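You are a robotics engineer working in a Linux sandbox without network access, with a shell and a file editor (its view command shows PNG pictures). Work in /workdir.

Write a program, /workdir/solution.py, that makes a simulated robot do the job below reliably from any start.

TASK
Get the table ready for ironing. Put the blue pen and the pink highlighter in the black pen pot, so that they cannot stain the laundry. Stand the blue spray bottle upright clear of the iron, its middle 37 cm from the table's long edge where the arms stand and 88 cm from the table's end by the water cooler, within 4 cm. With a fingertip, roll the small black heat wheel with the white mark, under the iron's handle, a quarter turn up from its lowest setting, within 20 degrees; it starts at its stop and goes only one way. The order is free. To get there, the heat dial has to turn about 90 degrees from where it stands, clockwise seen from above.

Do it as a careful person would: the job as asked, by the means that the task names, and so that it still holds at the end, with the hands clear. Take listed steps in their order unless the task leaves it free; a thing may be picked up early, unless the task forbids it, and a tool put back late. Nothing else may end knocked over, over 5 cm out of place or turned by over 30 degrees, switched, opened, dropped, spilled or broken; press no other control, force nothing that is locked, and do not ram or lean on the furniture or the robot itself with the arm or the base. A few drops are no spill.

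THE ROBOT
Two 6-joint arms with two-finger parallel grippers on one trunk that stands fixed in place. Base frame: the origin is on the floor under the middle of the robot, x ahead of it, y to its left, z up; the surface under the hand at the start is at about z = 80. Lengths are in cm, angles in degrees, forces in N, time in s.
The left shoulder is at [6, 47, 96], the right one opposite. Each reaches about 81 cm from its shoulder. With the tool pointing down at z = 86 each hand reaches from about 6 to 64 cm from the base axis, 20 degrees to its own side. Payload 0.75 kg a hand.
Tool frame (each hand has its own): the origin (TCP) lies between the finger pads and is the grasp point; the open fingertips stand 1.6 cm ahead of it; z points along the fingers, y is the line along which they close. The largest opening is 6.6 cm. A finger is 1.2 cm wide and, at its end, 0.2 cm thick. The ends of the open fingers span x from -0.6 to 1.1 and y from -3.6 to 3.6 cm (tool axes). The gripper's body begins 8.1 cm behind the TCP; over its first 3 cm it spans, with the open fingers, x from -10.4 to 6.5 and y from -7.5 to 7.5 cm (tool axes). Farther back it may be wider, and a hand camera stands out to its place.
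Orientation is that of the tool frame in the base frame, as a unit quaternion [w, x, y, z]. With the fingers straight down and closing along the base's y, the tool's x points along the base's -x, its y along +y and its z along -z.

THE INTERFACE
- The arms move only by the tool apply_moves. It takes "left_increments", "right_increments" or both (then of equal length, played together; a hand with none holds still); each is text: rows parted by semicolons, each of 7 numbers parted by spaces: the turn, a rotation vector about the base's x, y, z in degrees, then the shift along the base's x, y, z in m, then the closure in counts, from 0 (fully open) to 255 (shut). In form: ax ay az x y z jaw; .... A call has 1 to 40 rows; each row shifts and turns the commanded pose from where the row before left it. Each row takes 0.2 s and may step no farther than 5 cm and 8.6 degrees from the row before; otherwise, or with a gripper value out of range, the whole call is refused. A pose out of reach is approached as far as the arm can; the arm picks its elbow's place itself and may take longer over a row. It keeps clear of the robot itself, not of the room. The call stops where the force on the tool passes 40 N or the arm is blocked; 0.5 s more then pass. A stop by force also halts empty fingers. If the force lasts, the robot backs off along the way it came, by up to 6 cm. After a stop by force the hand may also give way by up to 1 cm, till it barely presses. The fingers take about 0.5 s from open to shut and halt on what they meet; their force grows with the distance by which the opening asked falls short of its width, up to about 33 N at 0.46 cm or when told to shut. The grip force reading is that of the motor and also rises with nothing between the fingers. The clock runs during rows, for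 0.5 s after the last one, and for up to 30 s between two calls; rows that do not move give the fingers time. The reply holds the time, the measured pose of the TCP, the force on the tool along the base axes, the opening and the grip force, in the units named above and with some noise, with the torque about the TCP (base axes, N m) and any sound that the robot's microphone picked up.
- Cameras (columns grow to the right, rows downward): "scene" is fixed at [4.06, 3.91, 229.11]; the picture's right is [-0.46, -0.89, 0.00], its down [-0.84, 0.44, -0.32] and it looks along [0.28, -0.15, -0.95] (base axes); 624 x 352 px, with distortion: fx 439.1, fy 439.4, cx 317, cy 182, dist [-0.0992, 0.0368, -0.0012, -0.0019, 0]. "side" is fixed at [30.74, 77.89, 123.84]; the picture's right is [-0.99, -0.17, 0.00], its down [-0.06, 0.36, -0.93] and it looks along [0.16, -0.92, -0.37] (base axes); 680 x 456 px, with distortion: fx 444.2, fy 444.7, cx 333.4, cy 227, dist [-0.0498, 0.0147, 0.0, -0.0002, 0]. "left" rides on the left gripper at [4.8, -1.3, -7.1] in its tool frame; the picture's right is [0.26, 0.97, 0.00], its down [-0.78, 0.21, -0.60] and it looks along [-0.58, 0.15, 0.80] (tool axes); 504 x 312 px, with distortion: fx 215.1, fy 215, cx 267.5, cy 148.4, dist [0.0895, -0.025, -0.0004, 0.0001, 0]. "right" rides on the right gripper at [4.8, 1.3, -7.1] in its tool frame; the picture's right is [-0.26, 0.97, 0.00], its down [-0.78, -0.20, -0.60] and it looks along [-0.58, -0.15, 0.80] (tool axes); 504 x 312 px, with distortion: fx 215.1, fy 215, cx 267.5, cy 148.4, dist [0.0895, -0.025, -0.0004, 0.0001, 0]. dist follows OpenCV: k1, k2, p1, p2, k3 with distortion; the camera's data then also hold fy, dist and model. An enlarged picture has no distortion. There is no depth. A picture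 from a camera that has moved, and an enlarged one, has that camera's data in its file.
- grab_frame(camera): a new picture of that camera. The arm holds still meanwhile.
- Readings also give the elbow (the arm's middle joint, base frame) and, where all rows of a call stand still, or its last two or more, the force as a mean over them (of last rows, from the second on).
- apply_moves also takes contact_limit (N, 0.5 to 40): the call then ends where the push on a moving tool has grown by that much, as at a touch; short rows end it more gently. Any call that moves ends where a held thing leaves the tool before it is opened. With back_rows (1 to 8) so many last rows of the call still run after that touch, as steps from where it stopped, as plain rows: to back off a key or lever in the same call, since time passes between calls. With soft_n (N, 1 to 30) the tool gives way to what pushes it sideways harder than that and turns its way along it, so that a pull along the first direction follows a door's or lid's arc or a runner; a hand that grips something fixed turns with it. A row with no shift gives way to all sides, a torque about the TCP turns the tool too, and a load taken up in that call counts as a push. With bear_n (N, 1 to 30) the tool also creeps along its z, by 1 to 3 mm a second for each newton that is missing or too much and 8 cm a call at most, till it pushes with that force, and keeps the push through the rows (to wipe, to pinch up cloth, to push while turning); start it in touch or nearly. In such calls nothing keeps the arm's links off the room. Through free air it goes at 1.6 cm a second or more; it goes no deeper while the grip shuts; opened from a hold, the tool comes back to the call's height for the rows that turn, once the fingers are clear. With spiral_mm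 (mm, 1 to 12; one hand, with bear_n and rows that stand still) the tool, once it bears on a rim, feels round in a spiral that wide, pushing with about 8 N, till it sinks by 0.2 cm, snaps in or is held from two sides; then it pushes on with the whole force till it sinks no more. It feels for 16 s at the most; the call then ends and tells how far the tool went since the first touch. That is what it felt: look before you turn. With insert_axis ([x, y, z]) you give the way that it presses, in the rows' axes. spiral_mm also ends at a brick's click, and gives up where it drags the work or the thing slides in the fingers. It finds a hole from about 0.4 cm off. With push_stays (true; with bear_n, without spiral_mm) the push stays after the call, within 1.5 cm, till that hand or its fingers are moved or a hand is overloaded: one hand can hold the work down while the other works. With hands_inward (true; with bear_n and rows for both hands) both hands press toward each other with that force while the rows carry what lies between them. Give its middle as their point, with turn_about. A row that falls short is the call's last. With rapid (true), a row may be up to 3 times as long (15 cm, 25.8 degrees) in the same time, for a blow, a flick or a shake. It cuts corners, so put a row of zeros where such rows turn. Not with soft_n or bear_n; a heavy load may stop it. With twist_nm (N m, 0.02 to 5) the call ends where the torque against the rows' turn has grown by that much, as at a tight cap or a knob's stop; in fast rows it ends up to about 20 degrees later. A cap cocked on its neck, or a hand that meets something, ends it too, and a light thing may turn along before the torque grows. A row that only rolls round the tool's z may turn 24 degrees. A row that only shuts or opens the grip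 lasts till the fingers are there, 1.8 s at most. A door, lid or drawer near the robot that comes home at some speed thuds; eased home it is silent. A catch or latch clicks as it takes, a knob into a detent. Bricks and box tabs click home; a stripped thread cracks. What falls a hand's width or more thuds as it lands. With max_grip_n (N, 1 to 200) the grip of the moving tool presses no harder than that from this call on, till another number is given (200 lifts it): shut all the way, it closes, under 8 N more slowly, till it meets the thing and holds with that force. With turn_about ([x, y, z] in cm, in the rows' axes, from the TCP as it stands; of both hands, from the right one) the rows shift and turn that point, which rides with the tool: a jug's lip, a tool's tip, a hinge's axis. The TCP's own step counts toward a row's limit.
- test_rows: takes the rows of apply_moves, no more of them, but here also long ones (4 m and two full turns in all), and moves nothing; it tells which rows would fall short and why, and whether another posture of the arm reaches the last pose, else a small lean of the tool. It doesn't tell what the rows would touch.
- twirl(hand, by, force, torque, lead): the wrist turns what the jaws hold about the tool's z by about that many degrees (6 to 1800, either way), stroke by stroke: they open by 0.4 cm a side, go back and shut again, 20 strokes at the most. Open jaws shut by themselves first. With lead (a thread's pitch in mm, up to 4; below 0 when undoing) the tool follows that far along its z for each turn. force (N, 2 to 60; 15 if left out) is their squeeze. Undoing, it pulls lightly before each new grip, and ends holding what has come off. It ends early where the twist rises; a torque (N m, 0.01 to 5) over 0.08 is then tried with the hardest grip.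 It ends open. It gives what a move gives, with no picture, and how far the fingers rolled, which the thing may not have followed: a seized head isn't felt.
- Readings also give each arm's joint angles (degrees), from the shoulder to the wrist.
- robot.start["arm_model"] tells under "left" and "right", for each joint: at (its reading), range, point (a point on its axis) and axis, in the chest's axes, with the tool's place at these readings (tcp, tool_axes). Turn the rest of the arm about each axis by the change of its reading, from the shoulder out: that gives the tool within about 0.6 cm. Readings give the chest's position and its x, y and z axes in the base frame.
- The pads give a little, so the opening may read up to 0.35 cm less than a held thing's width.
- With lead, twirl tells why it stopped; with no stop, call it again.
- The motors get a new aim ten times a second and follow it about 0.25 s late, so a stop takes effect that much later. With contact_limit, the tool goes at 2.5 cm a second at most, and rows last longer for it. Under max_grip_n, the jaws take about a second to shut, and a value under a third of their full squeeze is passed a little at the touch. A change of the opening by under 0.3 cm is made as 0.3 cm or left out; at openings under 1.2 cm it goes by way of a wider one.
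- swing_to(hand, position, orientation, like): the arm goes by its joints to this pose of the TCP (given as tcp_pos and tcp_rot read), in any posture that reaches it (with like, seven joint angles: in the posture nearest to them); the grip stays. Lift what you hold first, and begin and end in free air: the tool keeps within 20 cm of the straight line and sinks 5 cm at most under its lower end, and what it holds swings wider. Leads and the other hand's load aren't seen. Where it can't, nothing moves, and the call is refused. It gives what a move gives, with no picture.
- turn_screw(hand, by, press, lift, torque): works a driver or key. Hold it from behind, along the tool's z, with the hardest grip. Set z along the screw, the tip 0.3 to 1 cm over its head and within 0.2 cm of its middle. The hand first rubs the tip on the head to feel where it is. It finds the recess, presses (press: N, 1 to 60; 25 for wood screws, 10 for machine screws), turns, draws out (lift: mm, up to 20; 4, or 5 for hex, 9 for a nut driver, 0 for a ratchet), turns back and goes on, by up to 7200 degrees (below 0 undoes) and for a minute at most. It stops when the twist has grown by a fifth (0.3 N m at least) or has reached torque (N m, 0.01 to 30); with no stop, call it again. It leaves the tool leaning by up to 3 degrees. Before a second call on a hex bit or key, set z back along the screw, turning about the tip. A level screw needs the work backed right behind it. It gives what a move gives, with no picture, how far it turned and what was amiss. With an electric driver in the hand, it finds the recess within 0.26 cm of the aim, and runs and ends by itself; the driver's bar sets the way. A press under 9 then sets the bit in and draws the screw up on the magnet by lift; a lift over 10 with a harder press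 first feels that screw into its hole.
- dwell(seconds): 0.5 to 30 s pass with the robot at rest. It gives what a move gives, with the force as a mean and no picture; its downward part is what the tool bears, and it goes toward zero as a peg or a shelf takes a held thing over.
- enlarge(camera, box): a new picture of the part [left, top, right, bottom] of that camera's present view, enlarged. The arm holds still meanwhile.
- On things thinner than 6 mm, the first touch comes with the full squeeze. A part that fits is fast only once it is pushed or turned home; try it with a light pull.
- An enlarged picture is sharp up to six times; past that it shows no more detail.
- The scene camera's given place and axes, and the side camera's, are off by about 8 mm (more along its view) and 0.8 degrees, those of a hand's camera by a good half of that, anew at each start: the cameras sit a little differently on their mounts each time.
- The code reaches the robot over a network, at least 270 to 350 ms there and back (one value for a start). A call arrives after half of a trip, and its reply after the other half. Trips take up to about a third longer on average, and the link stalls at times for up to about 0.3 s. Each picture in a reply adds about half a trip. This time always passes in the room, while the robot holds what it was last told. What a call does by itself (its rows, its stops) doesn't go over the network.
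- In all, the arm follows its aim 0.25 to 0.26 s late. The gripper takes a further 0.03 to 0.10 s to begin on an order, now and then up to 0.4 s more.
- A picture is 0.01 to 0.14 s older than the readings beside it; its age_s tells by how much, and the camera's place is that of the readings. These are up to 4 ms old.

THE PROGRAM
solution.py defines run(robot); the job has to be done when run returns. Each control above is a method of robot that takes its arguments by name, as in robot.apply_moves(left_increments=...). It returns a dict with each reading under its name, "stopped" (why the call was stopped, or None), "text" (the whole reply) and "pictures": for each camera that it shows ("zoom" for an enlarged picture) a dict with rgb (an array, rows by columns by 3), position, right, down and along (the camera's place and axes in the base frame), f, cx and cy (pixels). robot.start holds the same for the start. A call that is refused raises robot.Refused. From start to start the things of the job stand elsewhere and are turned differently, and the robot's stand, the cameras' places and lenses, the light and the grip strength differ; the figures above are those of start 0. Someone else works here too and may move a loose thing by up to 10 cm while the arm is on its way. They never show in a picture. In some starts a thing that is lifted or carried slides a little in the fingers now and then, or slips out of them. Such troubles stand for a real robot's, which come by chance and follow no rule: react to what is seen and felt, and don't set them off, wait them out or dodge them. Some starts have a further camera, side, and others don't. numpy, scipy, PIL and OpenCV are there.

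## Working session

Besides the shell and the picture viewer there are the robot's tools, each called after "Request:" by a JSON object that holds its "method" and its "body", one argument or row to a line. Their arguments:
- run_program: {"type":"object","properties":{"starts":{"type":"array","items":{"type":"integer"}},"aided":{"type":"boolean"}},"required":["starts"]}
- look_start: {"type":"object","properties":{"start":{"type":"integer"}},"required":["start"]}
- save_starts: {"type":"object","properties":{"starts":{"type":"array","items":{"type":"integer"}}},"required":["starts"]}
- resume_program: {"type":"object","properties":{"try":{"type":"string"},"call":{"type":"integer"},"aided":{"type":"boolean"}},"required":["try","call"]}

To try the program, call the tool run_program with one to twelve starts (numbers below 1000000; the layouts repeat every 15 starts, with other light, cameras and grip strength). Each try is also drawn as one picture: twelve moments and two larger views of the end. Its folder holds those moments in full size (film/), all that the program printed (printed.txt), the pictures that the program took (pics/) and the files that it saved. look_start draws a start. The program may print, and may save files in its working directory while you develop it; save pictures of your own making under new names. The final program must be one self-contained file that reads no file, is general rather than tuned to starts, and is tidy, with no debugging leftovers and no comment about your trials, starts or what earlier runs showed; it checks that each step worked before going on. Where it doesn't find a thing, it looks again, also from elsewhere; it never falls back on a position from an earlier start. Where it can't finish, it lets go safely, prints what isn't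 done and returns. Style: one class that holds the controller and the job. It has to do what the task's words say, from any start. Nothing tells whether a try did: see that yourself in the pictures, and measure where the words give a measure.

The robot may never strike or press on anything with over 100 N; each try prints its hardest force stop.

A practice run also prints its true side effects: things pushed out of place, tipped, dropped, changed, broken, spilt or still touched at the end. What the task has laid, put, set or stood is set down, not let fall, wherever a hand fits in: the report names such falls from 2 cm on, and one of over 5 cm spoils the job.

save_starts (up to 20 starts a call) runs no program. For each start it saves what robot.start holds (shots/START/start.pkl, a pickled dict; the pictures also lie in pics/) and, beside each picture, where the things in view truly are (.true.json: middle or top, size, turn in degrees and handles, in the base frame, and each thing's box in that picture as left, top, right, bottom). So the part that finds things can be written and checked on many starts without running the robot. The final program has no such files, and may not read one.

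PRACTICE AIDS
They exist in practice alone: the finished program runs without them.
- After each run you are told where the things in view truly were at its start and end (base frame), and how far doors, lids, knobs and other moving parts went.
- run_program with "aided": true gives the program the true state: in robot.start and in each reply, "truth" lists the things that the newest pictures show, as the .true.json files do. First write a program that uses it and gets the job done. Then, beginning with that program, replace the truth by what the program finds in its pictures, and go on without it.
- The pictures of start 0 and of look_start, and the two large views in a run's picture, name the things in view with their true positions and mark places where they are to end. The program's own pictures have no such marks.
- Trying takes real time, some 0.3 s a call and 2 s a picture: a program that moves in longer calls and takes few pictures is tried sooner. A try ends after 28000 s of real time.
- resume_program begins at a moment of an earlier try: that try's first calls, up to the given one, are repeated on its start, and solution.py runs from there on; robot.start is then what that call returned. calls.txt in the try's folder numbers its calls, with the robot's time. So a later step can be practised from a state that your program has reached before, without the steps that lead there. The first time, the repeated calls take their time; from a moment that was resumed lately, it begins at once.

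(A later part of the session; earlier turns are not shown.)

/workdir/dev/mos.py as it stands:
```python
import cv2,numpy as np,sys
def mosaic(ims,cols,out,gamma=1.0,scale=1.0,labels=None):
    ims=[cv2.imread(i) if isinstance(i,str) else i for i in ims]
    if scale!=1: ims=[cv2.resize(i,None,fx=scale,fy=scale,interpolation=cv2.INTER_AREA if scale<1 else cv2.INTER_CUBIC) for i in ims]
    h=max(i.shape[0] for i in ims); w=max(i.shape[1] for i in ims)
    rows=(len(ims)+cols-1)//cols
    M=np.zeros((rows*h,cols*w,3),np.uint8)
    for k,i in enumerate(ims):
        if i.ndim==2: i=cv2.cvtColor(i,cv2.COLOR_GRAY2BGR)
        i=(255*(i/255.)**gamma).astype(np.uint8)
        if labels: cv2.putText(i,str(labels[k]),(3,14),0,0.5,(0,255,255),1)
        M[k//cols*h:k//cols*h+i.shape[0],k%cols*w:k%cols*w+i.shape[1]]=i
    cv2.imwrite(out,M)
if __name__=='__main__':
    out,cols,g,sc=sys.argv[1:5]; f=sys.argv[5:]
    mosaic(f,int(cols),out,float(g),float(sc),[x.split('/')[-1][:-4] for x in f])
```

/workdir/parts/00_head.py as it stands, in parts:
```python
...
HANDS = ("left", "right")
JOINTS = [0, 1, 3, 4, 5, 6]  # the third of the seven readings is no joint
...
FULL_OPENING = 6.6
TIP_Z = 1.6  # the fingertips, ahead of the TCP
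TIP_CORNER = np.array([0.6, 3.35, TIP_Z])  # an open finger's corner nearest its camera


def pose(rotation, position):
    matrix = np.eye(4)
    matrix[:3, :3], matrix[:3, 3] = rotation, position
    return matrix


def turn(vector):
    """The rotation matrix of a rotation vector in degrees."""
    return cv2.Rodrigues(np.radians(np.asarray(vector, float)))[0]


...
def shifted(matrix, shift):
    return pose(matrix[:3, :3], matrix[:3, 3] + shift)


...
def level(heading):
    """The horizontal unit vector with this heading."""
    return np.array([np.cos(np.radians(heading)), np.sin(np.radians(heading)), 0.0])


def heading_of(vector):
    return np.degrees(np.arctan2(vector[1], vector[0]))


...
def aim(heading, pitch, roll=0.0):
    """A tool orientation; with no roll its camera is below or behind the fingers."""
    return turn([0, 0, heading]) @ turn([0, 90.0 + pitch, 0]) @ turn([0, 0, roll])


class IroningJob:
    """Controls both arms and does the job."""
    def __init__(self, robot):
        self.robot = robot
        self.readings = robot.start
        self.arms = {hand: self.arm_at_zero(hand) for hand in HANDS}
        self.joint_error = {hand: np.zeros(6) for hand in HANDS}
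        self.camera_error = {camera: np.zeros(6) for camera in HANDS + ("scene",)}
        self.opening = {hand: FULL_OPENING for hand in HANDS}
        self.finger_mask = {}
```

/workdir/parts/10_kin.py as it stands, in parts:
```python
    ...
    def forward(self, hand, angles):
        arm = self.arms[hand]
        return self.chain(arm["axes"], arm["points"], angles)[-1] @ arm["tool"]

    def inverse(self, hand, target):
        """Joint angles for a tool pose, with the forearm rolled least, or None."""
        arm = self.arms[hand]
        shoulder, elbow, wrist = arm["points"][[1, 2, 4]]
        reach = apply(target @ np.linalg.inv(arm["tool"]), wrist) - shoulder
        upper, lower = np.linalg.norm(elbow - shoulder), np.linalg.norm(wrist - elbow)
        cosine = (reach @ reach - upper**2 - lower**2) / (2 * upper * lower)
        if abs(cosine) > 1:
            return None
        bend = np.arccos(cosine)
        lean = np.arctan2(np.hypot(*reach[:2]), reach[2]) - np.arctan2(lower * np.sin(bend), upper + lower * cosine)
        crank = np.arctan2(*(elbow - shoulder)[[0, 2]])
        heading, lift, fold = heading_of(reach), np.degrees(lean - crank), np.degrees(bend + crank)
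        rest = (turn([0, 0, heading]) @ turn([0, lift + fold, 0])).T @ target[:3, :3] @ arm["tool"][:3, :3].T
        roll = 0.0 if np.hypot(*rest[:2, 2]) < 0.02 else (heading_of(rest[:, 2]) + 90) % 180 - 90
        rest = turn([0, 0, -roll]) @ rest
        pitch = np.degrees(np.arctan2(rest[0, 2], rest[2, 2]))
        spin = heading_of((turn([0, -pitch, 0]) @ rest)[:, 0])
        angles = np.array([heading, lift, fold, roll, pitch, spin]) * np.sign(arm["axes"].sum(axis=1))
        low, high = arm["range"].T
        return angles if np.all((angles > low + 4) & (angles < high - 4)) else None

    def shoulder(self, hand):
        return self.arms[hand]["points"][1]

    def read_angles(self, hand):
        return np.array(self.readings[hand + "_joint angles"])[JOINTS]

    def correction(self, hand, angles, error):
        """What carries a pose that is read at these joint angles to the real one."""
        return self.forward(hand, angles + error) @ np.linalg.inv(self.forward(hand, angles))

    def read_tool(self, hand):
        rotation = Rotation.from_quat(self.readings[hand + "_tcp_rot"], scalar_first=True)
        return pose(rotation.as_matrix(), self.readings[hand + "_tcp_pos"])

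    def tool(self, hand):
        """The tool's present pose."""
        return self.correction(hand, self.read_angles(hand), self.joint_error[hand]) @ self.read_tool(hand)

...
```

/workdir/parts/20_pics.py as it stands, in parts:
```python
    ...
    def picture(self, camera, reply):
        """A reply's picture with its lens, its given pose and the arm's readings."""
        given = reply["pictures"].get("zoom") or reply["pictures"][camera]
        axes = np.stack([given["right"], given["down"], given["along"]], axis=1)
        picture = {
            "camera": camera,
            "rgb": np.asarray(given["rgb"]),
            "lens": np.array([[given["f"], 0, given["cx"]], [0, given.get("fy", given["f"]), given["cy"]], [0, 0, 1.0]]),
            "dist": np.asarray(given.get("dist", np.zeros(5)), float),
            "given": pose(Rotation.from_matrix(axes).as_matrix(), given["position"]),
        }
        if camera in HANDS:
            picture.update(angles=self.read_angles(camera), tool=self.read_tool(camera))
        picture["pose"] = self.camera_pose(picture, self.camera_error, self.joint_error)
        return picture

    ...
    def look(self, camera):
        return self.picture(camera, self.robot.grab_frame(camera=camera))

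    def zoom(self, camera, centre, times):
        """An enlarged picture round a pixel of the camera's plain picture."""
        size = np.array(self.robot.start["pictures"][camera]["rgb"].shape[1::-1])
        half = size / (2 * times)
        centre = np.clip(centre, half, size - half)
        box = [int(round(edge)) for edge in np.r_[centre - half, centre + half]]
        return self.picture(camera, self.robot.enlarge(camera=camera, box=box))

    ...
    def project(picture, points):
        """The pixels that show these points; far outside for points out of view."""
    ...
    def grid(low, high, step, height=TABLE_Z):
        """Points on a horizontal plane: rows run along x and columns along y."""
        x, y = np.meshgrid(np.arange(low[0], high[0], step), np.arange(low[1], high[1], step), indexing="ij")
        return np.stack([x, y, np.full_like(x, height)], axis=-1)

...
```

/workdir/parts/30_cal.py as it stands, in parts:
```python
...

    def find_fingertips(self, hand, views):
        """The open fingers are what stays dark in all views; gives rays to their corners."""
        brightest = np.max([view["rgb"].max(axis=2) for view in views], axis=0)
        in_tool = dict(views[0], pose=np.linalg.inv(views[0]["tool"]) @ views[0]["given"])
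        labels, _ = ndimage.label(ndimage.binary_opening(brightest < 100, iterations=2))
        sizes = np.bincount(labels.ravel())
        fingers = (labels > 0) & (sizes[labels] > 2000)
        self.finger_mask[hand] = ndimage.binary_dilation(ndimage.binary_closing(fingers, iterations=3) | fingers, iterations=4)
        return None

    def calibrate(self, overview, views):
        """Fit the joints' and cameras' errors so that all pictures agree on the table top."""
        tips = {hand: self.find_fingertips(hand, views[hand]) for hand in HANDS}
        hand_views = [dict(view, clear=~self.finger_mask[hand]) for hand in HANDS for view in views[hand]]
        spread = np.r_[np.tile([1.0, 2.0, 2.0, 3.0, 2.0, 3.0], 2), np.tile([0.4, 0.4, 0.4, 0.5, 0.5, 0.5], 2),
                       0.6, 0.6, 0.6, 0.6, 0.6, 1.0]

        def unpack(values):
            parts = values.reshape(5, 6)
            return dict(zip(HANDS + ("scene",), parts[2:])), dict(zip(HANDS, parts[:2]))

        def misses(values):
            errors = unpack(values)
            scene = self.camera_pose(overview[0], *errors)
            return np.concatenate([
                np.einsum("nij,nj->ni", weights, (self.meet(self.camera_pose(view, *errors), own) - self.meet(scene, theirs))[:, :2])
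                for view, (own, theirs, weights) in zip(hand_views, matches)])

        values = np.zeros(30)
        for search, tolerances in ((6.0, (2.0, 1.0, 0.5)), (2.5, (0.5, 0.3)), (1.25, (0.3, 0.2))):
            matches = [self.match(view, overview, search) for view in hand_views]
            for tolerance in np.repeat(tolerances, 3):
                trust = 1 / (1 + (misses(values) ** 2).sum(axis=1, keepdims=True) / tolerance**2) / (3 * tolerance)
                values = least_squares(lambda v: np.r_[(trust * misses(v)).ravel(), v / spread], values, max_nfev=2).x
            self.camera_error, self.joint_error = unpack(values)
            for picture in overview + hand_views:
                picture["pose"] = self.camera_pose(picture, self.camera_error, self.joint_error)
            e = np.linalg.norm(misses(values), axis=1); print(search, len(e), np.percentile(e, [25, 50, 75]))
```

View /workdir/v/a.png

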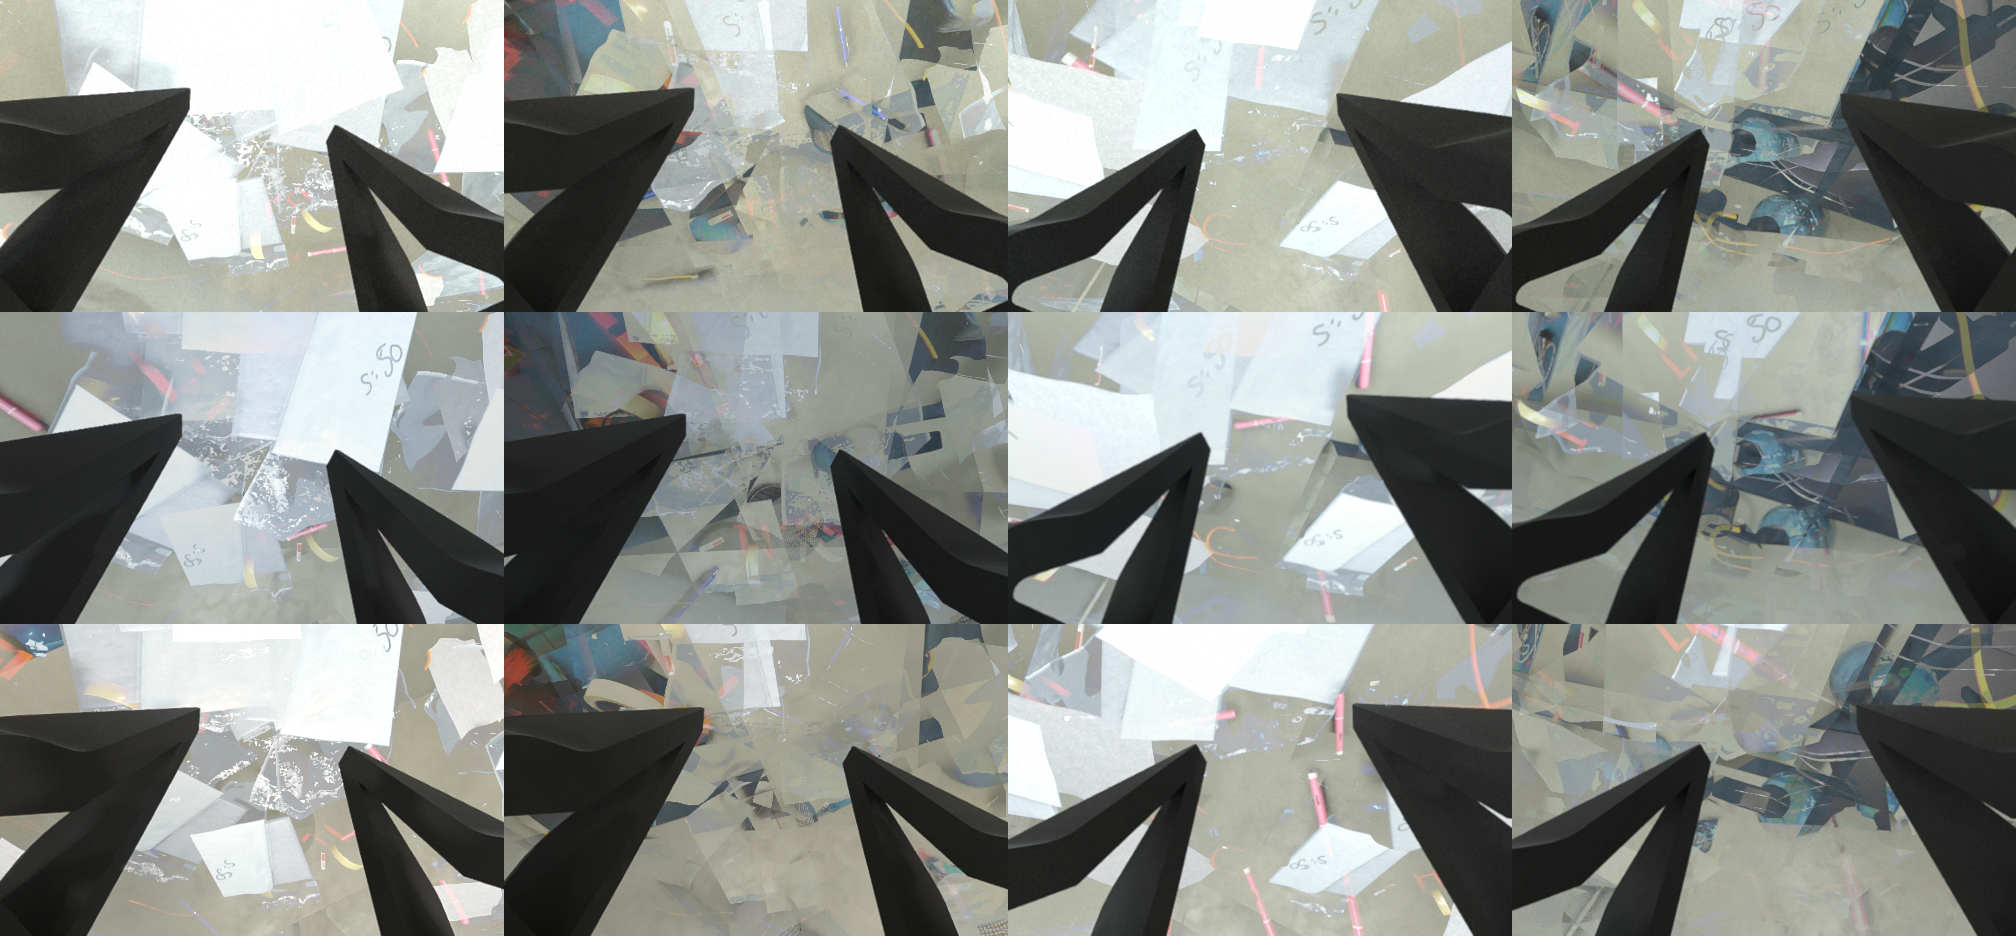

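```bash
cd /workdir; python dev/tips.py; cat runs/003_start3/printed.txt | head -30; cat dev/truepose.py | head -40
```

```text
left [0.43 2.49] [-12.9   -3.43   1.32   5.62] [23.78 11.56 15.31 13.52]
[0.07 0.04 0.07]
[ 0.54 -0.27 -2.42  1.34] [1.57 0.91 3.38 6.02] [ 5.12  1.79 12.87 21.96]
right [0.29 3.22] [-5.05  5.53 -7.8  -0.63] [18.53 13.56  9.7   7.85]
[0.09 0.08 0.03]
[ 0.44 -0.31 -2.25  1.7 ] [0.77 0.52 1.97 4.86] [ 2.26  1.34  6.07 18.56]
move left  t 2.9 cmd [ 22.  45. 112.] err [0.31 0.01 0.51] rot [-0.5 -0.2 -0. ] F [10.3, -1.6, 8.4] w 6.6 0.0 q [6.4, -35.2, 0.0, 108.6, 0.5, 106.3, 6.4] stop None []
move right  t 5.6 cmd [ 22. -50. 112.] err [ 0.41 -0.06  0.53] rot [-0.2 -0.3 -0. ] F [7.7, -2.6, 7.5] w 6.6 0.1 q [-10.3, -34.7, 0.0, 108.3, -0.2, 106.1, -10.4] stop None []
move right  t 11.7 cmd [ 37.18 -29.   112.  ] err [-0.06  0.06  0.3 ] rot [-0.6 -0.3 -0.2] F [-13.2, -7.8, -12.5] w 6.6 0.0 q [30.5, 1.5, 0.0, 76.2, -0.7, 102.5, 0.6] stop None []
move right  t 15.8 cmd [ 37.18 -29.   112.  ] err [-0.08 -0.06  0.21] rot [-1.2  0.9  0.7] F [-12.2, -6.2, -10.8] w 6.6 0.0 q [30.3, 2.2, 0.0, 75.4, -0.6, 103.7, 89.6] stop None []
move right  t 22.0 cmd [ 37.18 -29.   112.  ] err [ 0.18  0.11 -0.15] rot [ 0.1  1.1 -0.3] F [-2.0, -1.7, -4.7] w 6.6 0.1 q [29.6, 2.3, 0.0, 76.0, 0.7, 102.6, -90.1] stop None []
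move right  t 25.8 cmd [ 42.04 -21.76 104.  ] err [-0.21 -0.09 -0.01] rot [-1.   0.2  0.3] F [-14.1, -9.8, -6.1] w 6.6 0.0 q [35.4, 16.1, 0.0, 72.4, -0.8, 92.2, 0.1] stop None []
move right  t 28.0 cmd [ 45.83 -13.58 104.  ] err [ 0.17  0.02 -0.15] rot [-0.8 -0.1 -0.1] F [-23.2, -18.8, -12.5] w 6.6 0.1 q [40.2, 38.9, 0.0, 35.3, -0.7, 106.4, 0.0] stop None []
move right  t 31.1 cmd [ 45.83 -13.58 104.  ] err [ 0.19  0.15 -1.7 ] rot [-2.5  1.7  0.2] F [21.0, 18.2, 7.0] w 6.6 0.1 q [40.3, 29.5, 0.0, 54.9, -0.8, 88.7, 60.0] stop None []
move right  t 35.8 cmd [ 45.83 -13.58 104.  ] err [ 0.02  0.26 -1.58] rot [-0.9  1.4 -0.1] F [17.2, 14.8, 5.8] w 6.6 0.1 q [40.2, 28.2, 0.0, 56.8, 0.1, 86.7, -59.8] stop None []
move right  t 38.7 cmd [ 42.04 -21.76 104.  ] err [-0.01  0.32 -0.77] rot [-0.4  2.   0.2] F [13.7, 10.5, 5.5] w 6.6 0.1 q [35.0, 4.2, 0.0, 92.1, 0.9, 65.6, -120.4] stop None []
move right  t 41.5 cmd [ 46.96 -18.32 108.  ] err [-0.4  -0.18 -0.18] rot [-0.6  1.7  0.1] F [-13.2, -8.4, -5.9] w 6.6 0.0 q [34.8, 8.1, 0.0, 80.8, 0.7, 62.8, -165.4] stop None []
move right  t 43.5 cmd [ 51.87 -14.88 106.  ] err [-0.06 -0.04  0.17] rot [-0.5  1.3  0.8] F [2.0, 1.5, 6.9] w 6.6 0.0 q [34.7, 12.6, 0.0, 83.9, 1.5, 39.9, -166.7] stop None []
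move right  t 45.5 cmd [ 58.43 -10.29 106.  ] err [ 0.04 -0.18 -0.9 ] rot [-1.1  1.9  0.8] F [-15.8, -11.7, -3.4] w 6.6 0.1 q [34.5, 25.4, 0.0, 71.1, 2.2, 30.8, -167.6] stop None []
move right  t 48.1 cmd [ 66.14 -25.11 106.  ] err [-0.17  0.32 -0.53] rot [-0.2  1.6  1.1] F [-19.5, -6.8, -6.2] w 6.6 0.0 q [20.1, 30.2, 0.0, 57.9, 1.1, 48.5, -166.2] stop None []
move right  t 51.6 cmd [ 58.62 -27.85 106.  ] err [ 0.28  0.12 -1.78] rot [-0.4  2.2  0.8] F [19.0, 5.8, 3.8] w 6.6 0.1 q [19.7, 14.1, 0.0, 85.0, 1.5, 38.1, -91.8] stop None []
move right  t 55.2 cmd [ 51.87 -14.88 108.  ] err [-0.13 -0.12 -0.3 ] rot [-1.  -0.1  0.1] F [-16.8, -12.4, -9.8] w 6.6 0.1 q [35.3, 20.7, 0.0, 63.3, -0.9, 66.6, 0.0] stop None []
move right  t 57.2 cmd [ 56.79 -11.44 108.  ] err [-1.63 -0.89 -0.42] rot [ 0.9 -2.2  0. ] F [-0.2, -1.7, 2.2] w 6.6 0.0 q [35.4, 47.4, 0.0, 14.4, -0.7, 95.9, 0.1] stop None []
move right  t 61.2 cmd [ 51.87 -14.88 106.  ] err [-1.13 -0.94 -1.49] rot [-4.1  1.3 -2.6] F [16.0, 11.2, 3.9] w 6.6 0.0 q [36.6, 11.2, 0.0, 88.1, -7.4, 39.3, 96.9] stop None []
move right  t 64.8 cmd [ 51.87 -14.88 106.  ] err [-1.54 -0.96 -0.73] rot [-3.7  4.2  0.3] F [-10.8, -6.2, -7.7] w 6.6 0.1 q [35.3, 11.2, 0.0, 85.6, -0.7, 43.6, 165.0] stop None []
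move right  t 67.2 cmd [ 64.   -19.95 106.  ] err [-1.86 -0.84 -0.59] rot [-2.6  4.7  0. ] F [-16.2, -7.1, -3.1] w 6.6 0.0 q [25.1, 22.3, 0.0, 73.7, -0.4, 34.3, 165.1] stop None []
move right  t 70.1 cmd [ 45.88 -28.4  104.  ] err [-0.97 -0.76 -0.8 ] rot [-3.7  3.8 -0.3] F [16.2, 7.1, 2.6] w 6.6 0.0 q [25.5, 10.0, 0.0, 82.6, -1.9, 82.3, 140.7] stop None []
move right  t 75.3 cmd [ 45.88 -28.4   95.  ] err [-1.48 -1.12  0.38] rot [ 0.7 -3.2 -0.3] F [3.9, 2.1, 6.3] w 6.6 0.1 q [24.8, 12.6, 0.0, 94.2, -0.7, 70.0, 0.3] stop None []
move right  t 77.9 cmd [ 37.18 -29.   112.  ] err [-0.86 -1.21 -0.89] rot [ 0.1 -1.5  0. ] F [-0.9, 0.0, -9.8] w 6.6 0.1 q [29.3, -2.6, 0.0, 83.3, -0.7, 98.0, -0.9] stop None []
move right  t 80.9 cmd [ 22. -47. 112.] err [-1.05 -0.91  0.42] rot [-0.6 -3.3  0.5] F [6.5, 0.1, 7.8] w 6.6 0.0 q [-2.9, -39.8, 0.0, 111.4, -0.4, 105.1, -3.6] stop None []
move left  t 83.1 cmd [ 37.18  29.   112.  ] err [-0.12  0.21  0.4 ] rot [-0.5  0.4  0.5] F [-14.6, 9.3, -12.7] w 6.6 0.0 q [29.5, 1.1, 0.0, 76.4, 0.6, 102.6, 0.1] stop None []
move left  t 87.1 cmd [ 37.18  29.   112.  ] err [-0.03  0.17  0.41] rot [ 0.4 -0.3 -0.3] F [-8.5, 6.4, -8.6] w 6.6 0.2 q [30.1, 1.2, 0.0, 76.3, -0.5, 102.4, 89.7] stop None []
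move left  t 93.3 cmd [ 37.18  29.   112.  ] err [-0.11  0.21  0.33] rot [0.  1.7 0.1] F [-4.8, 3.2, -0.3] w 6.6 0.0 q [29.4, 2.1, 0.0, 75.4, 0.8, 104.0, -90.4] stop None []
move left  t 97.0 cmd [ 42.04  21.76 104.  ] err [-0.31  0.36  0.2 ] rot [-0.6  0.7 -0. ] F [-14.6, 11.3, -6.5] w 6.6 0.0 q [34.4, 15.3, 0.0, 73.2, 0.9, 91.8, -0.6] stop None []
move left  t 99.3 cmd [ 45.83  13.58 104.  ] err [-0.06  0.26 -0.04] rot [-0.5  0.8  0.2] F [-25.2, 21.8, -14.6] w 6.6 0.0 q [39.5, 37.2, 0.0, 38.1, 0.8, 105.1, -0.1] stop None []
move left  t 102.5 cmd [ 45.83  13.58 104.  ] err [ 0.16 -0.11 -1.71] rot [ 1.2  1.1 -0. ] F [22.8, -17.9, 8.3] w 6.6 0.0 q [40.0, 28.1, 0.0, 57.3, 0.0, 86.2, 59.9] stop None []
import sys,pickle,numpy as np,cv2
sys.path.insert(0,'dev')
from base0 import *
from scipy.optimize import least_squares
from mos import mosaic
np.set_printoptions(precision=2,suppress=True,linewidth=200)
def adj(pic,x):
    p=dict(pic); R=Rot.from_rotvec(x[:3],degrees=True).as_matrix()
    for k in('right','down','along'): p[k]=R@pic[k]
    p['position']=pic['position']+x[3:6]; return p
def scene_cal(log):
    obs=[]; T={t['name']:t for t in log[0]['truth']}; lines=[]
    for d in log:
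        if d['tag'].startswith('zoom scene'):
            pic=d['pictures']['zoom']; im=pic['rgb'].astype(float); H,W=im.shape[:2]
            for n in('pen','highlighter'):
                t=T[n]; c=np.array(t['centre']); a=np.radians(t['yaw']); e=np.array([np.cos(a),np.sin(a),0])*t['size'][0]/2
                uv=project(np.array([c-e,c+e]),pic)
                if (uv<25).any() or (uv>[W-25,H-25]).any(): continue
                m=np.zeros((H,W),np.uint8); cv2.line(m,tuple(uv[0].astype(int)),tuple(uv[1].astype(int)),1,60)
                bg=np.median(im[m>0],0); l=np.log(im+8)-np.log(bg+8)
                sel=(l[...,0]-l[...,1]>.12)|(l.min(2)>.25) if n=='highlighter' else (l[...,2]-l[...,0]>.7)&(l[...,2]>-.4)
                k,lab,st,cen=cv2.connectedComponentsWithStats(cv2.morphologyEx((sel&(m>0)).astype(np.uint8),cv2.MORPH_CLOSE,np.ones((5,5))))
                if k<2: continue
                p=np.argwhere(lab==1+st[1:,4].argmax())[:,::-1].astype(float); u=np.linalg.svd(p-p.mean(0),full_matrices=False)[2][0]; q=(p-p.mean(0))@u
                mid=p.mean(0)+u*(q.min()+q.max())/2
                obs.append((pic,c if n=='highlighter' else c-e/7.1*2.3,mid,n))
            xb=T['packing table']['top'][0]-29.5
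            for x,y in [(xb,y) for y in range(-45,40,4)]:
                uv=project(np.array([[x+k,y,80] for k in np.arange(-4,4,.05)]),pic)
                if (uv<2).any() or (uv>[W-3,H-3]).any(): continue
                v=cv2.remap(pic['rgb'],uv[:,:1].astype(np.float32),uv[:,1:].astype(np.float32),cv2.INTER_LINEAR)[:,0].astype(float)
                g=v[:,0]; 
                if g[:10].std()>4 or g[-10:].std()>4 or g[:10].mean()<1.8*g[-10:].mean() or g.max()>g[:10].mean()*1.1: continue
                k=np.argmax(g<.6*g[:10].mean()); lines.append((pic,xb,uv[k]))
    return obs,lines
def onplane(uv,p,z=80):
    r=p['along']+p['right']*(uv[0]-p['cx'])/p['f']+p['down']*(uv[1]-p['cy'])/p['f']; return p['position']+r*(z-p['position'][2])/r[2]
X0,Y0,S=15,-90,5
gx,gy=np.meshgrid(np.arange(0,105*S)/S+X0,np.arange(0,190*S)/S+Y0,indexing='ij')
```

```bash
cd /workdir/runs/004_start1/pics; python ../../../dev/mos.py /workdir/v/a.png 2 1 1 041_left.png 043_left.png 046_left.png 047_scene.png; cat ../../../dev/e3.py | tail -22
```

```text
            u,v=project(P,side)[0]; u=np.clip(u,w,680-w); v=np.clip(v,w*.67,456-w*.67); s.zoom('side',[u-w,v-w*.67,u+w,v+w*.67])
        P=np.array([36,22,99.]); a=np.degrees(np.arctan2(*(side['position']-P)[1::-1]))
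        s.swing('left',P+[0,0,5],toolR(a,90)); shot(P+[0,0,14],140)
        s.move('left',jaw=255,hold=4); shot(P+[0,0,11],90)
        s.swing('left',P+[0,0,5],toolR(a-90,90)); shot(P+[0,0,14],140); shot(P+[0,0,11],90)
        s.move('left',jaw=0,hold=4)
        s.swing('left',[45,30,105],toolR(-23.5,20),like=[23,-10,0,130,0,-20,0]); s.grab('side')
        s.swing('left',[40,30,105],toolR(-26,90),like=[23,-10,0,90,0,90,0])
        for p in(70,50,35,20,35,60): s.move('left',[45,30,105],toolR(-23.5,p),hold=1)
        s.swing('left',[40,47,90],toolR(0,90))
        s.move('left',[40,47,85],hold=1)
        for lim in(3,6):
            z=s.pose('left')[0][2]
            s.move('left',s.cmd['left'][0]-[0,0,5],step=.3,contact_limit=lim); s.say(s.last['text'][:300])
            s.move('left',hold=2)
            s.move('left',s.cmd['left'][0]+[0,0,3],hold=1)
        for w in(60,120,180,220): s.move('left',jaw=w,hold=3)
        s.move('left',s.cmd['left'][0]+[0,0,20],jaw=0)
        for P,az,p,roll in(([30,75,110],50,90,40),([34,88,104],56,80,34),([36,98,100],60,45,165)):
            s.swing('left',P,toolR(az,p,roll)); s.grab('left')
        s.grab('scene')
    finally: s.save()
```

View /workdir/v/a.png

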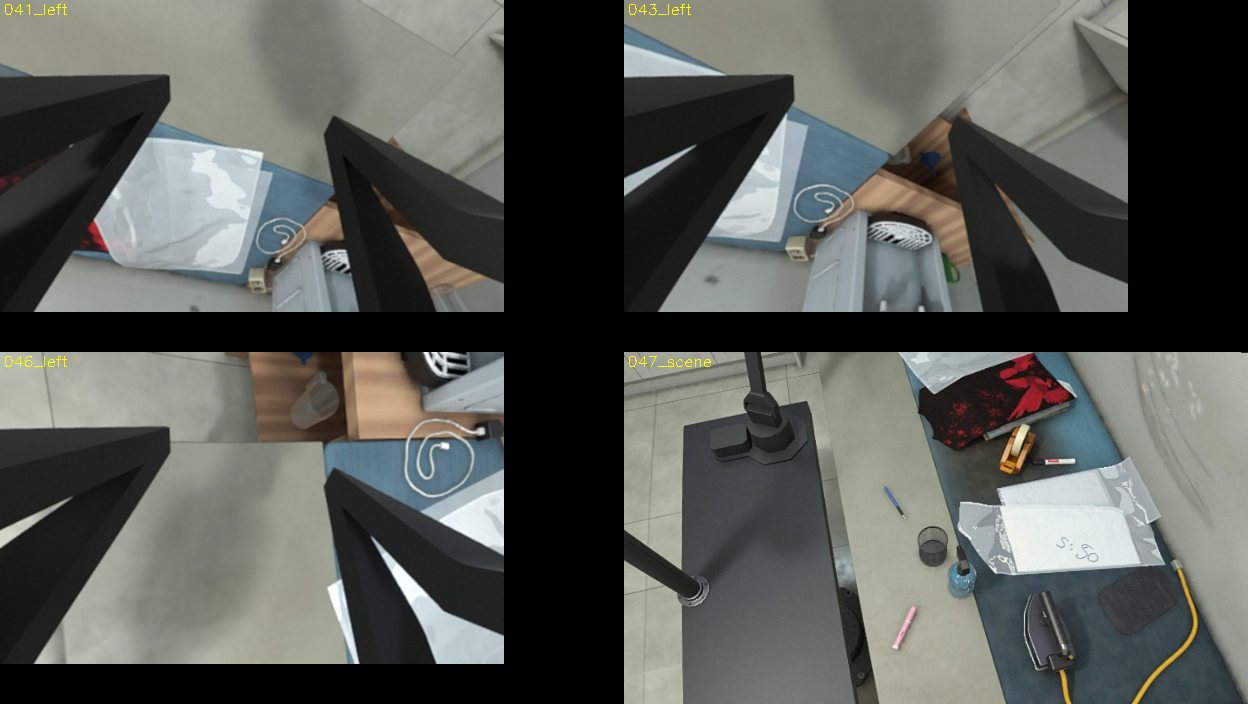

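```bash
cd /workdir; python - <<'E'
import re
p='parts/10_kin.py'; s=open(p).read()
s=s.replace('''    def inverse(self, hand, target):
        """Joint angles for a tool pose, with the forearm rolled least, or None."""''','''    def inverse(self, hand, target, near=0.0, spare=4.0):
        """Joint angles for a tool pose, with the forearm's roll nearest to near, or None."""''')
s=s.replace('''        roll = 0.0 if np.hypot(*rest[:2, 2]) < 0.02 else (heading_of(rest[:, 2]) + 90) % 180 - 90
''','''        signs = np.sign(arm["axes"].sum(axis=1))
        roll = near * signs[3]
        if np.hypot(*rest[:2, 2]) > 0.02:
            roll += (heading_of(rest[:, 2]) - roll + 90) % 180 - 90
''')
s=s.replace('''np.array([heading, lift, fold, roll, pitch, spin]) * np.sign(arm["axes"].sum(axis=1))''','''np.array([heading, lift, fold, roll, pitch, spin]) * signs''')
s=s.replace("(angles > low + 4) & (angles < high - 4)","(angles > low + spare) & (angles < high - spare)")
open(p,'w').write(s)

p='parts/20_pics.py'; s=open(p).read()
s=s.replace('''            picture.update(angles=self.read_angles(camera), tool=self.read_tool(camera))
''','''            picture["angles"] = self.read_angles(camera)
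''')
open(p,'w').write(s)

p='parts/30_cal.py'; s=open(p).read()
a=s.index("    def find_fingertips"); b=s.index("    def calibrate")
s=s[:a]+'''    def tip_pixels(self, hand, camera_error, corners=TIP_CORNERS):
        """Where a hand's camera shows points that are given in its tool's frame."""
        mount = self.mounts[hand]
        error = pose(turn(camera_error[hand][:3]), camera_error[hand][3:])
        return self.project(dict(mount, pose=mount["pose"] @ error), corners)

    def find_fingertips(self, hand, views):
        """The pixels of the open fingers' corners; the fingers stay dark in all views."""
        brightest = np.max([view["rgb"].max(axis=2) for view in views], axis=0)
        labels, _ = ndimage.label(ndimage.binary_opening(brightest < 90, iterations=2))
        fingers = (labels > 0) & (np.bincount(labels.ravel())[labels] > 2000)
        self.finger_mask[hand] = ndimage.binary_dilation(fingers, iterations=4)
        fine = cv2.resize(np.where(self.finger_mask[hand], brightest, 255), None, fx=4, fy=4)
        dark = (np.argwhere(fine < 90)[:, ::-1] + 0.5) / 4 - 0.5
        guesses = self.tip_pixels(hand, self.camera_error)
        beyond = self.tip_pixels(hand, self.camera_error, TIP_CORNERS * [2.5, 0.85, 1])
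        nearest = np.linalg.norm(dark[:, None] - guesses, axis=2).argmin(axis=1)
        return np.array([max(dark[nearest == side], key=(beyond - guesses)[side].dot) for side in (0, 1)])

'''+s[b:]
s=s.replace('''        values = np.zeros(30)
''','''        def costs(values):
            tip_misses = [self.tip_pixels(hand, unpack(values)[0]) - tips[hand] for hand in HANDS]
            return np.r_[(trust * misses(values)).ravel(), np.ravel(tip_misses), values / spread]

        values = np.zeros(30)
''')
s=s.replace("least_squares(lambda v: np.r_[(trust * misses(v)).ravel(), v / spread], values, max_nfev=2)","least_squares(costs, values, max_nfev=2)")
s=s.replace("            e = np.linalg.norm(misses(values), axis=1); print(search, len(e), np.percentile(e, [25, 50, 75]))\n","        return np.median(np.linalg.norm(misses(values), axis=1))\n")
open(p,'w').write(s)

p='parts/00_head.py'; s=open(p).read()
s=s.replace("TIP_CORNER = np.array([0.6, 3.35, TIP_Z])  # an open finger's corner nearest its camera","TIP_CORNERS = np.array([[0.6, -3.3, TIP_Z], [0.6, 3.3, TIP_Z]])  # of the open fingers, on the camera's side")
s=s.replace('''        self.finger_mask = {}
''','''        self.finger_mask = {}
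        self.mounts = {hand: self.picture(hand, robot.start) for hand in HANDS}
        for hand, mount in self.mounts.items():
            mount["pose"] = np.linalg.inv(self.read_tool(hand)) @ mount["given"]
''')
open(p,'w').write(s)
E
cat > parts/15_move.py <<'E'

    # ----------------------------------------------------------------- motion

    def send(self, hand, steps, **options):
        """Play steps (turn, shift) as rows; tells whether they ran through without a stop."""
        counts = round(255 * (1 - self.opening[hand] / FULL_OPENING))
        rows = [" ".join(f"{value:.5f}" for value in np.r_[spin, shift / 100]) + f" {counts}" for spin, shift in steps]
        for first in range(0, len(rows), 40):
            increments = {hand + "_increments": ";".join(rows[first:first + 40])}
            self.readings = self.robot.apply_moves(**increments, **options)
            if self.readings["stopped"]:
                return False
        return True

    @staticmethod
    def steps(start, end, stride):
        """A straight way between two poses, in equal steps."""
        spin = Rotation.from_matrix(end[:3, :3] @ start[:3, :3].T).as_rotvec(degrees=True)
        shift = end[:3, 3] - start[:3, 3]
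        count = int(max(np.linalg.norm(shift) / stride, np.linalg.norm(spin) / min(8.0, 3 * stride))) + 1
        return [(spin / count, shift / count)] * count

    def as_read(self, hand, real):
        """What the arm reads when its tool, in a posture like the present one, has this pose."""
        present = self.read_angles(hand)
        angles = self.inverse(hand, real, near=present[3], spare=-10.0)
        angles = present if angles is None else angles - self.joint_error[hand]
        return np.linalg.inv(self.correction(hand, angles, self.joint_error[hand])) @ real

    def move(self, hand, target, stride=2.0, **options):
        """Move the tool straight to a pose."""
        start, end = self.as_read(hand, self.tool(hand)), self.as_read(hand, target)
        return self.send(hand, self.steps(start, end, stride), **options)

    def settle(self, hand, target, within=0.25, stride=2.0):
        """Move to a pose in free air, and take up the soft joints' lag."""
        for _ in range(8):
            if not self.move(hand, target, stride):
                return False
            miss = np.linalg.inv(target) @ self.tool(hand)
            if np.linalg.norm(miss[:3, 3]) < within and Rotation.from_matrix(miss[:3, :3]).magnitude() < within / 10:
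                break
        return True

    def joint_path(self, hand, start, end):
        """Tool poses on the way of the joints from one set of angles to another."""
        count = int(np.abs(end - start).max() / 3) + 2
        return [self.forward(hand, angles) for angles in np.linspace(start, end, count)]

    def travel(self, hand, target, stride=4.0):
        """Go to a pose by the joints, so that the wrist unwinds on the way."""
        path = self.joint_path(hand, self.read_angles(hand), self.inverse(hand, target) - self.joint_error[hand])
        steps, last = [], path[0]
        for here, ahead in zip(path[1:], path[2:] + [None]):
            if ahead is None or len(self.steps(last, ahead, stride)) > 1:
                steps, last = steps + self.steps(last, here, stride), here
        return self.send(hand, steps)

    def grip(self, hand, opening, **options):
        """Set the fingers' opening; gives the width that they reach."""
        self.opening[hand] = opening
        self.send(hand, [(np.zeros(3), np.zeros(3))] * 5, **options)
        return self.width(hand)

    def width(self, hand):
        return self.readings[hand + "_gripper_width"]

    def park(self, hand):
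        return self.travel(hand, self.posture(hand, *PARKED))
E
cat > parts/35_survey.py <<'E'

    def overview(self):
        """Enlarged scene pictures that together show the part of the table within reach."""
        plain = self.look("scene")
        size = np.array(plain["rgb"].shape[1::-1])
        pixels = self.project(plain, self.grid(*WORK_AREA, 2.0)).reshape(-1, 2)
        pixels = pixels[np.all((pixels > 0) & (pixels < size), axis=1)]
        tile = 0.93 * size / 3
        corner = pixels.min(axis=0)
        cells, counts = np.unique((pixels - corner) // tile, axis=0, return_counts=True)
        return [plain] + [self.zoom("scene", corner + (cell + 0.5) * tile, 3) for cell in cells[counts > 25]]

    def survey(self):
        """Look at the table with all cameras and calibrate them."""
        for hand in HANDS:
            self.park(hand)
        overview = self.overview()
        views = {hand: [] for hand in HANDS}
        for hand in HANDS:
            for posture in SURVEY:
                self.travel(hand, self.posture(hand, *posture))
                views[hand].append(self.look(hand))
            self.park(hand)
        self.calibrate(overview, views)
        return overview, views
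E
python - <<'E'
p='/workdir/parts/00_head.py'; s=open(p).read()
s=s.replace('''

def pose(''','''
WORK_AREA = (np.array([16.0, -52.0]), np.array([84.0, 56.0]))

# Postures: radius from the shoulder, heading, height, pitch and roll.
PARKED = (27, -35, 112, 90, 0)
SURVEY = [(36, 30, 110, 90, 0), (48, 40, 106, 85, 75), (62, 25, 107, 35, 160), (40, 35, 106, 80, -80),
          (56, 40, 107, 45, -160), (64, 20, 107, 40, -160)]


def pose(''',1)
open(p,'w').write(s)
E
cat > dev/rec.py <<'E'


# ======================= development recorder =======================
import pickle, time, traceback
np.set_printoptions(precision=2, suppress=True, linewidth=220)
DBG = []
def say(*a):
    with open('dbg.txt', 'a') as f: print(*a, file=f)
def brief(v):
    if isinstance(v, np.ndarray) and v.shape == (4, 4):
        z = v[:3, 2]; h = heading_of(z) if abs(z[2]) < .9998 else heading_of(-v[:3, 0]); p = np.degrees(np.arcsin(np.clip(-z[2], -1, 1)))
        r = heading_of((aim(h, p).T @ v[:3, :3])[:, 0])
        return '<%.2f %.2f %.2f h%.0f p%.1f r%.0f>' % (*v[:3, 3], h, p, r)
    if isinstance(v, np.ndarray): return str(v) if v.size <= 12 else 'arr%s' % (v.shape,)
    if isinstance(v, dict): return 'pic:' + v['camera'] if 'rgb' in v else '{' + ', '.join('%s:%s' % (k, brief(x)) for k, x in v.items()) + '}'
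    if isinstance(v, (list, tuple)): return '[' + ', '.join(brief(x) for x in v[:5]) + (' ..%d' % len(v) if len(v) > 5 else '') + ']'
    if isinstance(v, float): return '%.2f' % v
    return str(v)[:60]
class Rec:
    def __init__(s, robot): s.r = robot; s.start = robot.start; s.Refused = robot.Refused; s.log = [dict(robot.start, call='start', args={})]; s.job = None; s.n = 0
    def __getattr__(s, name):
        def f(**kw):
            r = getattr(s.r, name)(**kw); s.n += 1
            d = dict(r, call=name, args=kw); d['pictures'] = {c: {k: v for k, v in p.items()} for c, p in r.get('pictures', {}).items()}
            s.log.append(d)
            if name == 'apply_moves':
                for h in HANDS:
                    if h + '_increments' in kw:
                        j = s.job; old = j.readings; j.readings = r; T = j.tool(h); j.readings = old
                        say('      #%d t%.0f %s rows%d' % (s.n, r['time'], h[0], kw[h + '_increments'].count(';') + 1), brief(T), 'F', np.round(r[h + '_wrist_force']).astype(int), 'w', r[h + '_gripper_width'], round(r[h + '_grasp_force']), 'q', np.round(r[h + '_joint angles'])[JOINTS].astype(int), ('STOP ' + str(r['stopped'])) if r['stopped'] else '', r.get('sound', r.get('sounds', '')))
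            else: say('      #%d' % s.n, name, kw)
            return r
        return f
TRACE = {}
def trace(name, keep=False):
    inner = getattr(IroningJob, name, None)
    if inner is None: return
    def f(self, *a, **k):
        t = time.process_time()
        if not keep: say('>', name, *[brief(x) for x in a], brief(k) if k else '')
        r = inner(self, *a, **k)
        if keep:
            say('=', name, *[brief(x) for x in a], '->', brief(r), '%.1fs' % (time.process_time() - t)); DBG.append((name, self.robot.n, a, k, r))
        return r
    setattr(IroningJob, name, f)
def run(robot):
    rec = Rec(robot); job = IroningJob(rec); rec.job = job
    try: experiment(job)
    except Exception: say(traceback.format_exc()); print(traceback.format_exc()[-600:])
    finally: pickle.dump(dict(log=rec.log, dbg=DBG, state={k: v for k, v in job.__dict__.items() if k != 'robot'}), open('log.pkl', 'wb'))
E
cat > dev/e4.py <<'E'
for n in ('settle','travel'): trace(n)
for n in ('calibrate','find_fingertips','survey'): trace(n,True)
def experiment(j):
    j.survey(); say(j.joint_error,j.camera_error)
    T={t['name']:t for t in j.robot.start['truth']}
    ex=[]
    for p in ((50,-55,106,45,-160),(42,-62,106,80,0)):
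        j.travel('left',j.posture('left',*p)); ex.append(('end',j.look('left')))
    plain=j.look('scene')
    for h,n in(('left','pen'),('right','highlighter')):
        if n not in T: continue
        c=np.array(T[n]['centre']); a=heading_of(c-j.shoulder(h)); yaw=a+(T[n]['yaw']-a+90)%180-90
        for z in (106,94):
            P=pose(aim(yaw,90),[*(c+3*level(yaw))[:2],z+ (8 if z<100 and np.linalg.norm(c[:2]-T['blue spray bottle']['centre'][:2])<14 else 0)])
            if j.inverse(h,P) is None: continue
            if z>100: j.travel(h,P)
            else: j.settle(h,P)
            ex.append((n,j.look(h)))
        j.move(h,shifted(j.tool(h),[0,0,110-j.tool(h)[2,3]])); j.park(h)
    for h,p in(('left',(55,40,104,20,0)),('right',(55,40,104,20,0))):
        P=j.posture(h,*p); j.travel(h,shifted(P,[0,0,4])); j.settle(h,shifted(P,[0,0,2]))
        ex.append(('tips',j.zoom('scene',j.project(plain,P[:3,3]),5),j.tool(h))); j.park(h)
    DBG.append(('extra',0,(),{},ex))
E
cat > mk.sh <<'E'
#!/bin/bash
# mk.sh [experiment file]: builds solution.py; with a file, a development build
cd /workdir
if [ -z "$1" ]; then cat parts/*.py > solution.py; else cat parts/*.py dev/rec.py $1 > solution.py; fi
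python -c "import ast;ast.parse(open('solution.py').read())" && wc -l solution.py
E
chmod +x mk.sh; ./mk.sh dev/e4.py
```

```text
515 solution.py
```

Request:
{"method": "run_program", "body": {
  "starts": [2],
  "aided": true
}}

```text
start 2: the program ran to its end; ended at 175 s after 66 calls; force stops 0; side effects: none; picture: runs/006_start2/film.png
truly, at the start (base frame, cm): heat dial middle [69.0, -21.0, 86.3], turned to 0.0 degrees (shut 0.0, open 210.0); pen middle [48.3, 34.1, 80.5], turned 100.0 degrees; pen pot middle [42.4, 8.4, 84.9], turned 173.0 degrees; highlighter middle [31.9, -21.3, 80.8], turned -103.0 degrees; blue spray bottle middle [51.0, -5.0, 86.9], turned -90.0 degrees; packing table top [84.0, 17.0, 80.0], turned -90.0 degrees; strip of tape middle [36.5, -79.8, 80.0], turned -90.0 degrees; strip of tape middle [42.5, -79.8, 80.0], turned -90.0 degrees; trigger middle [51.0, -1.5, 94.3], turned to -0.0 degrees (shut 0.0, open 20.0); spray head middle [51.0, -3.9, 89.5], turned -90.0 degrees; strip of tape middle [48.5, -79.8, 80.0], turned -90.0 degrees; creased handkerchief middle [65.8, -61.3, 80.1], its own corners [[51.8, -48.6, 80.1], [52.8, -73.4, 80.2], [78.2, -73.1, 80.1], [77.3, -48.2, 80.1]], 100% lying open
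truly, at the end (base frame, cm): heat dial middle [69.0, -21.0, 86.3], turned to 0.0 degrees (shut 0.0, open 210.0); pen middle [48.3, 34.1, 80.5], turned 100.0 degrees; pen pot middle [42.4, 8.4, 84.9], turned 173.0 degrees; highlighter middle [31.9, -21.3, 80.8], turned -103.0 degrees; blue spray bottle middle [51.0, -5.0, 86.9], turned -90.0 degrees; packing table top [84.0, 17.0, 80.0], turned -90.0 degrees; strip of tape middle [36.5, -79.8, 80.0], turned -90.0 degrees; strip of tape middle [42.5, -79.8, 80.0], turned -90.0 degrees; strip of tape middle [48.5, -79.8, 80.0], turned -90.0 degrees
truly, parts that move: heat dial turns from 0 (shut) to 210 (open) degrees: 0 at the start, 0 to 0 on the way, 0 at the end; trigger turns from 0 (shut) to 20 (open) degrees: -0 at the start, -0 to -0 on the way, -0 at the end
```

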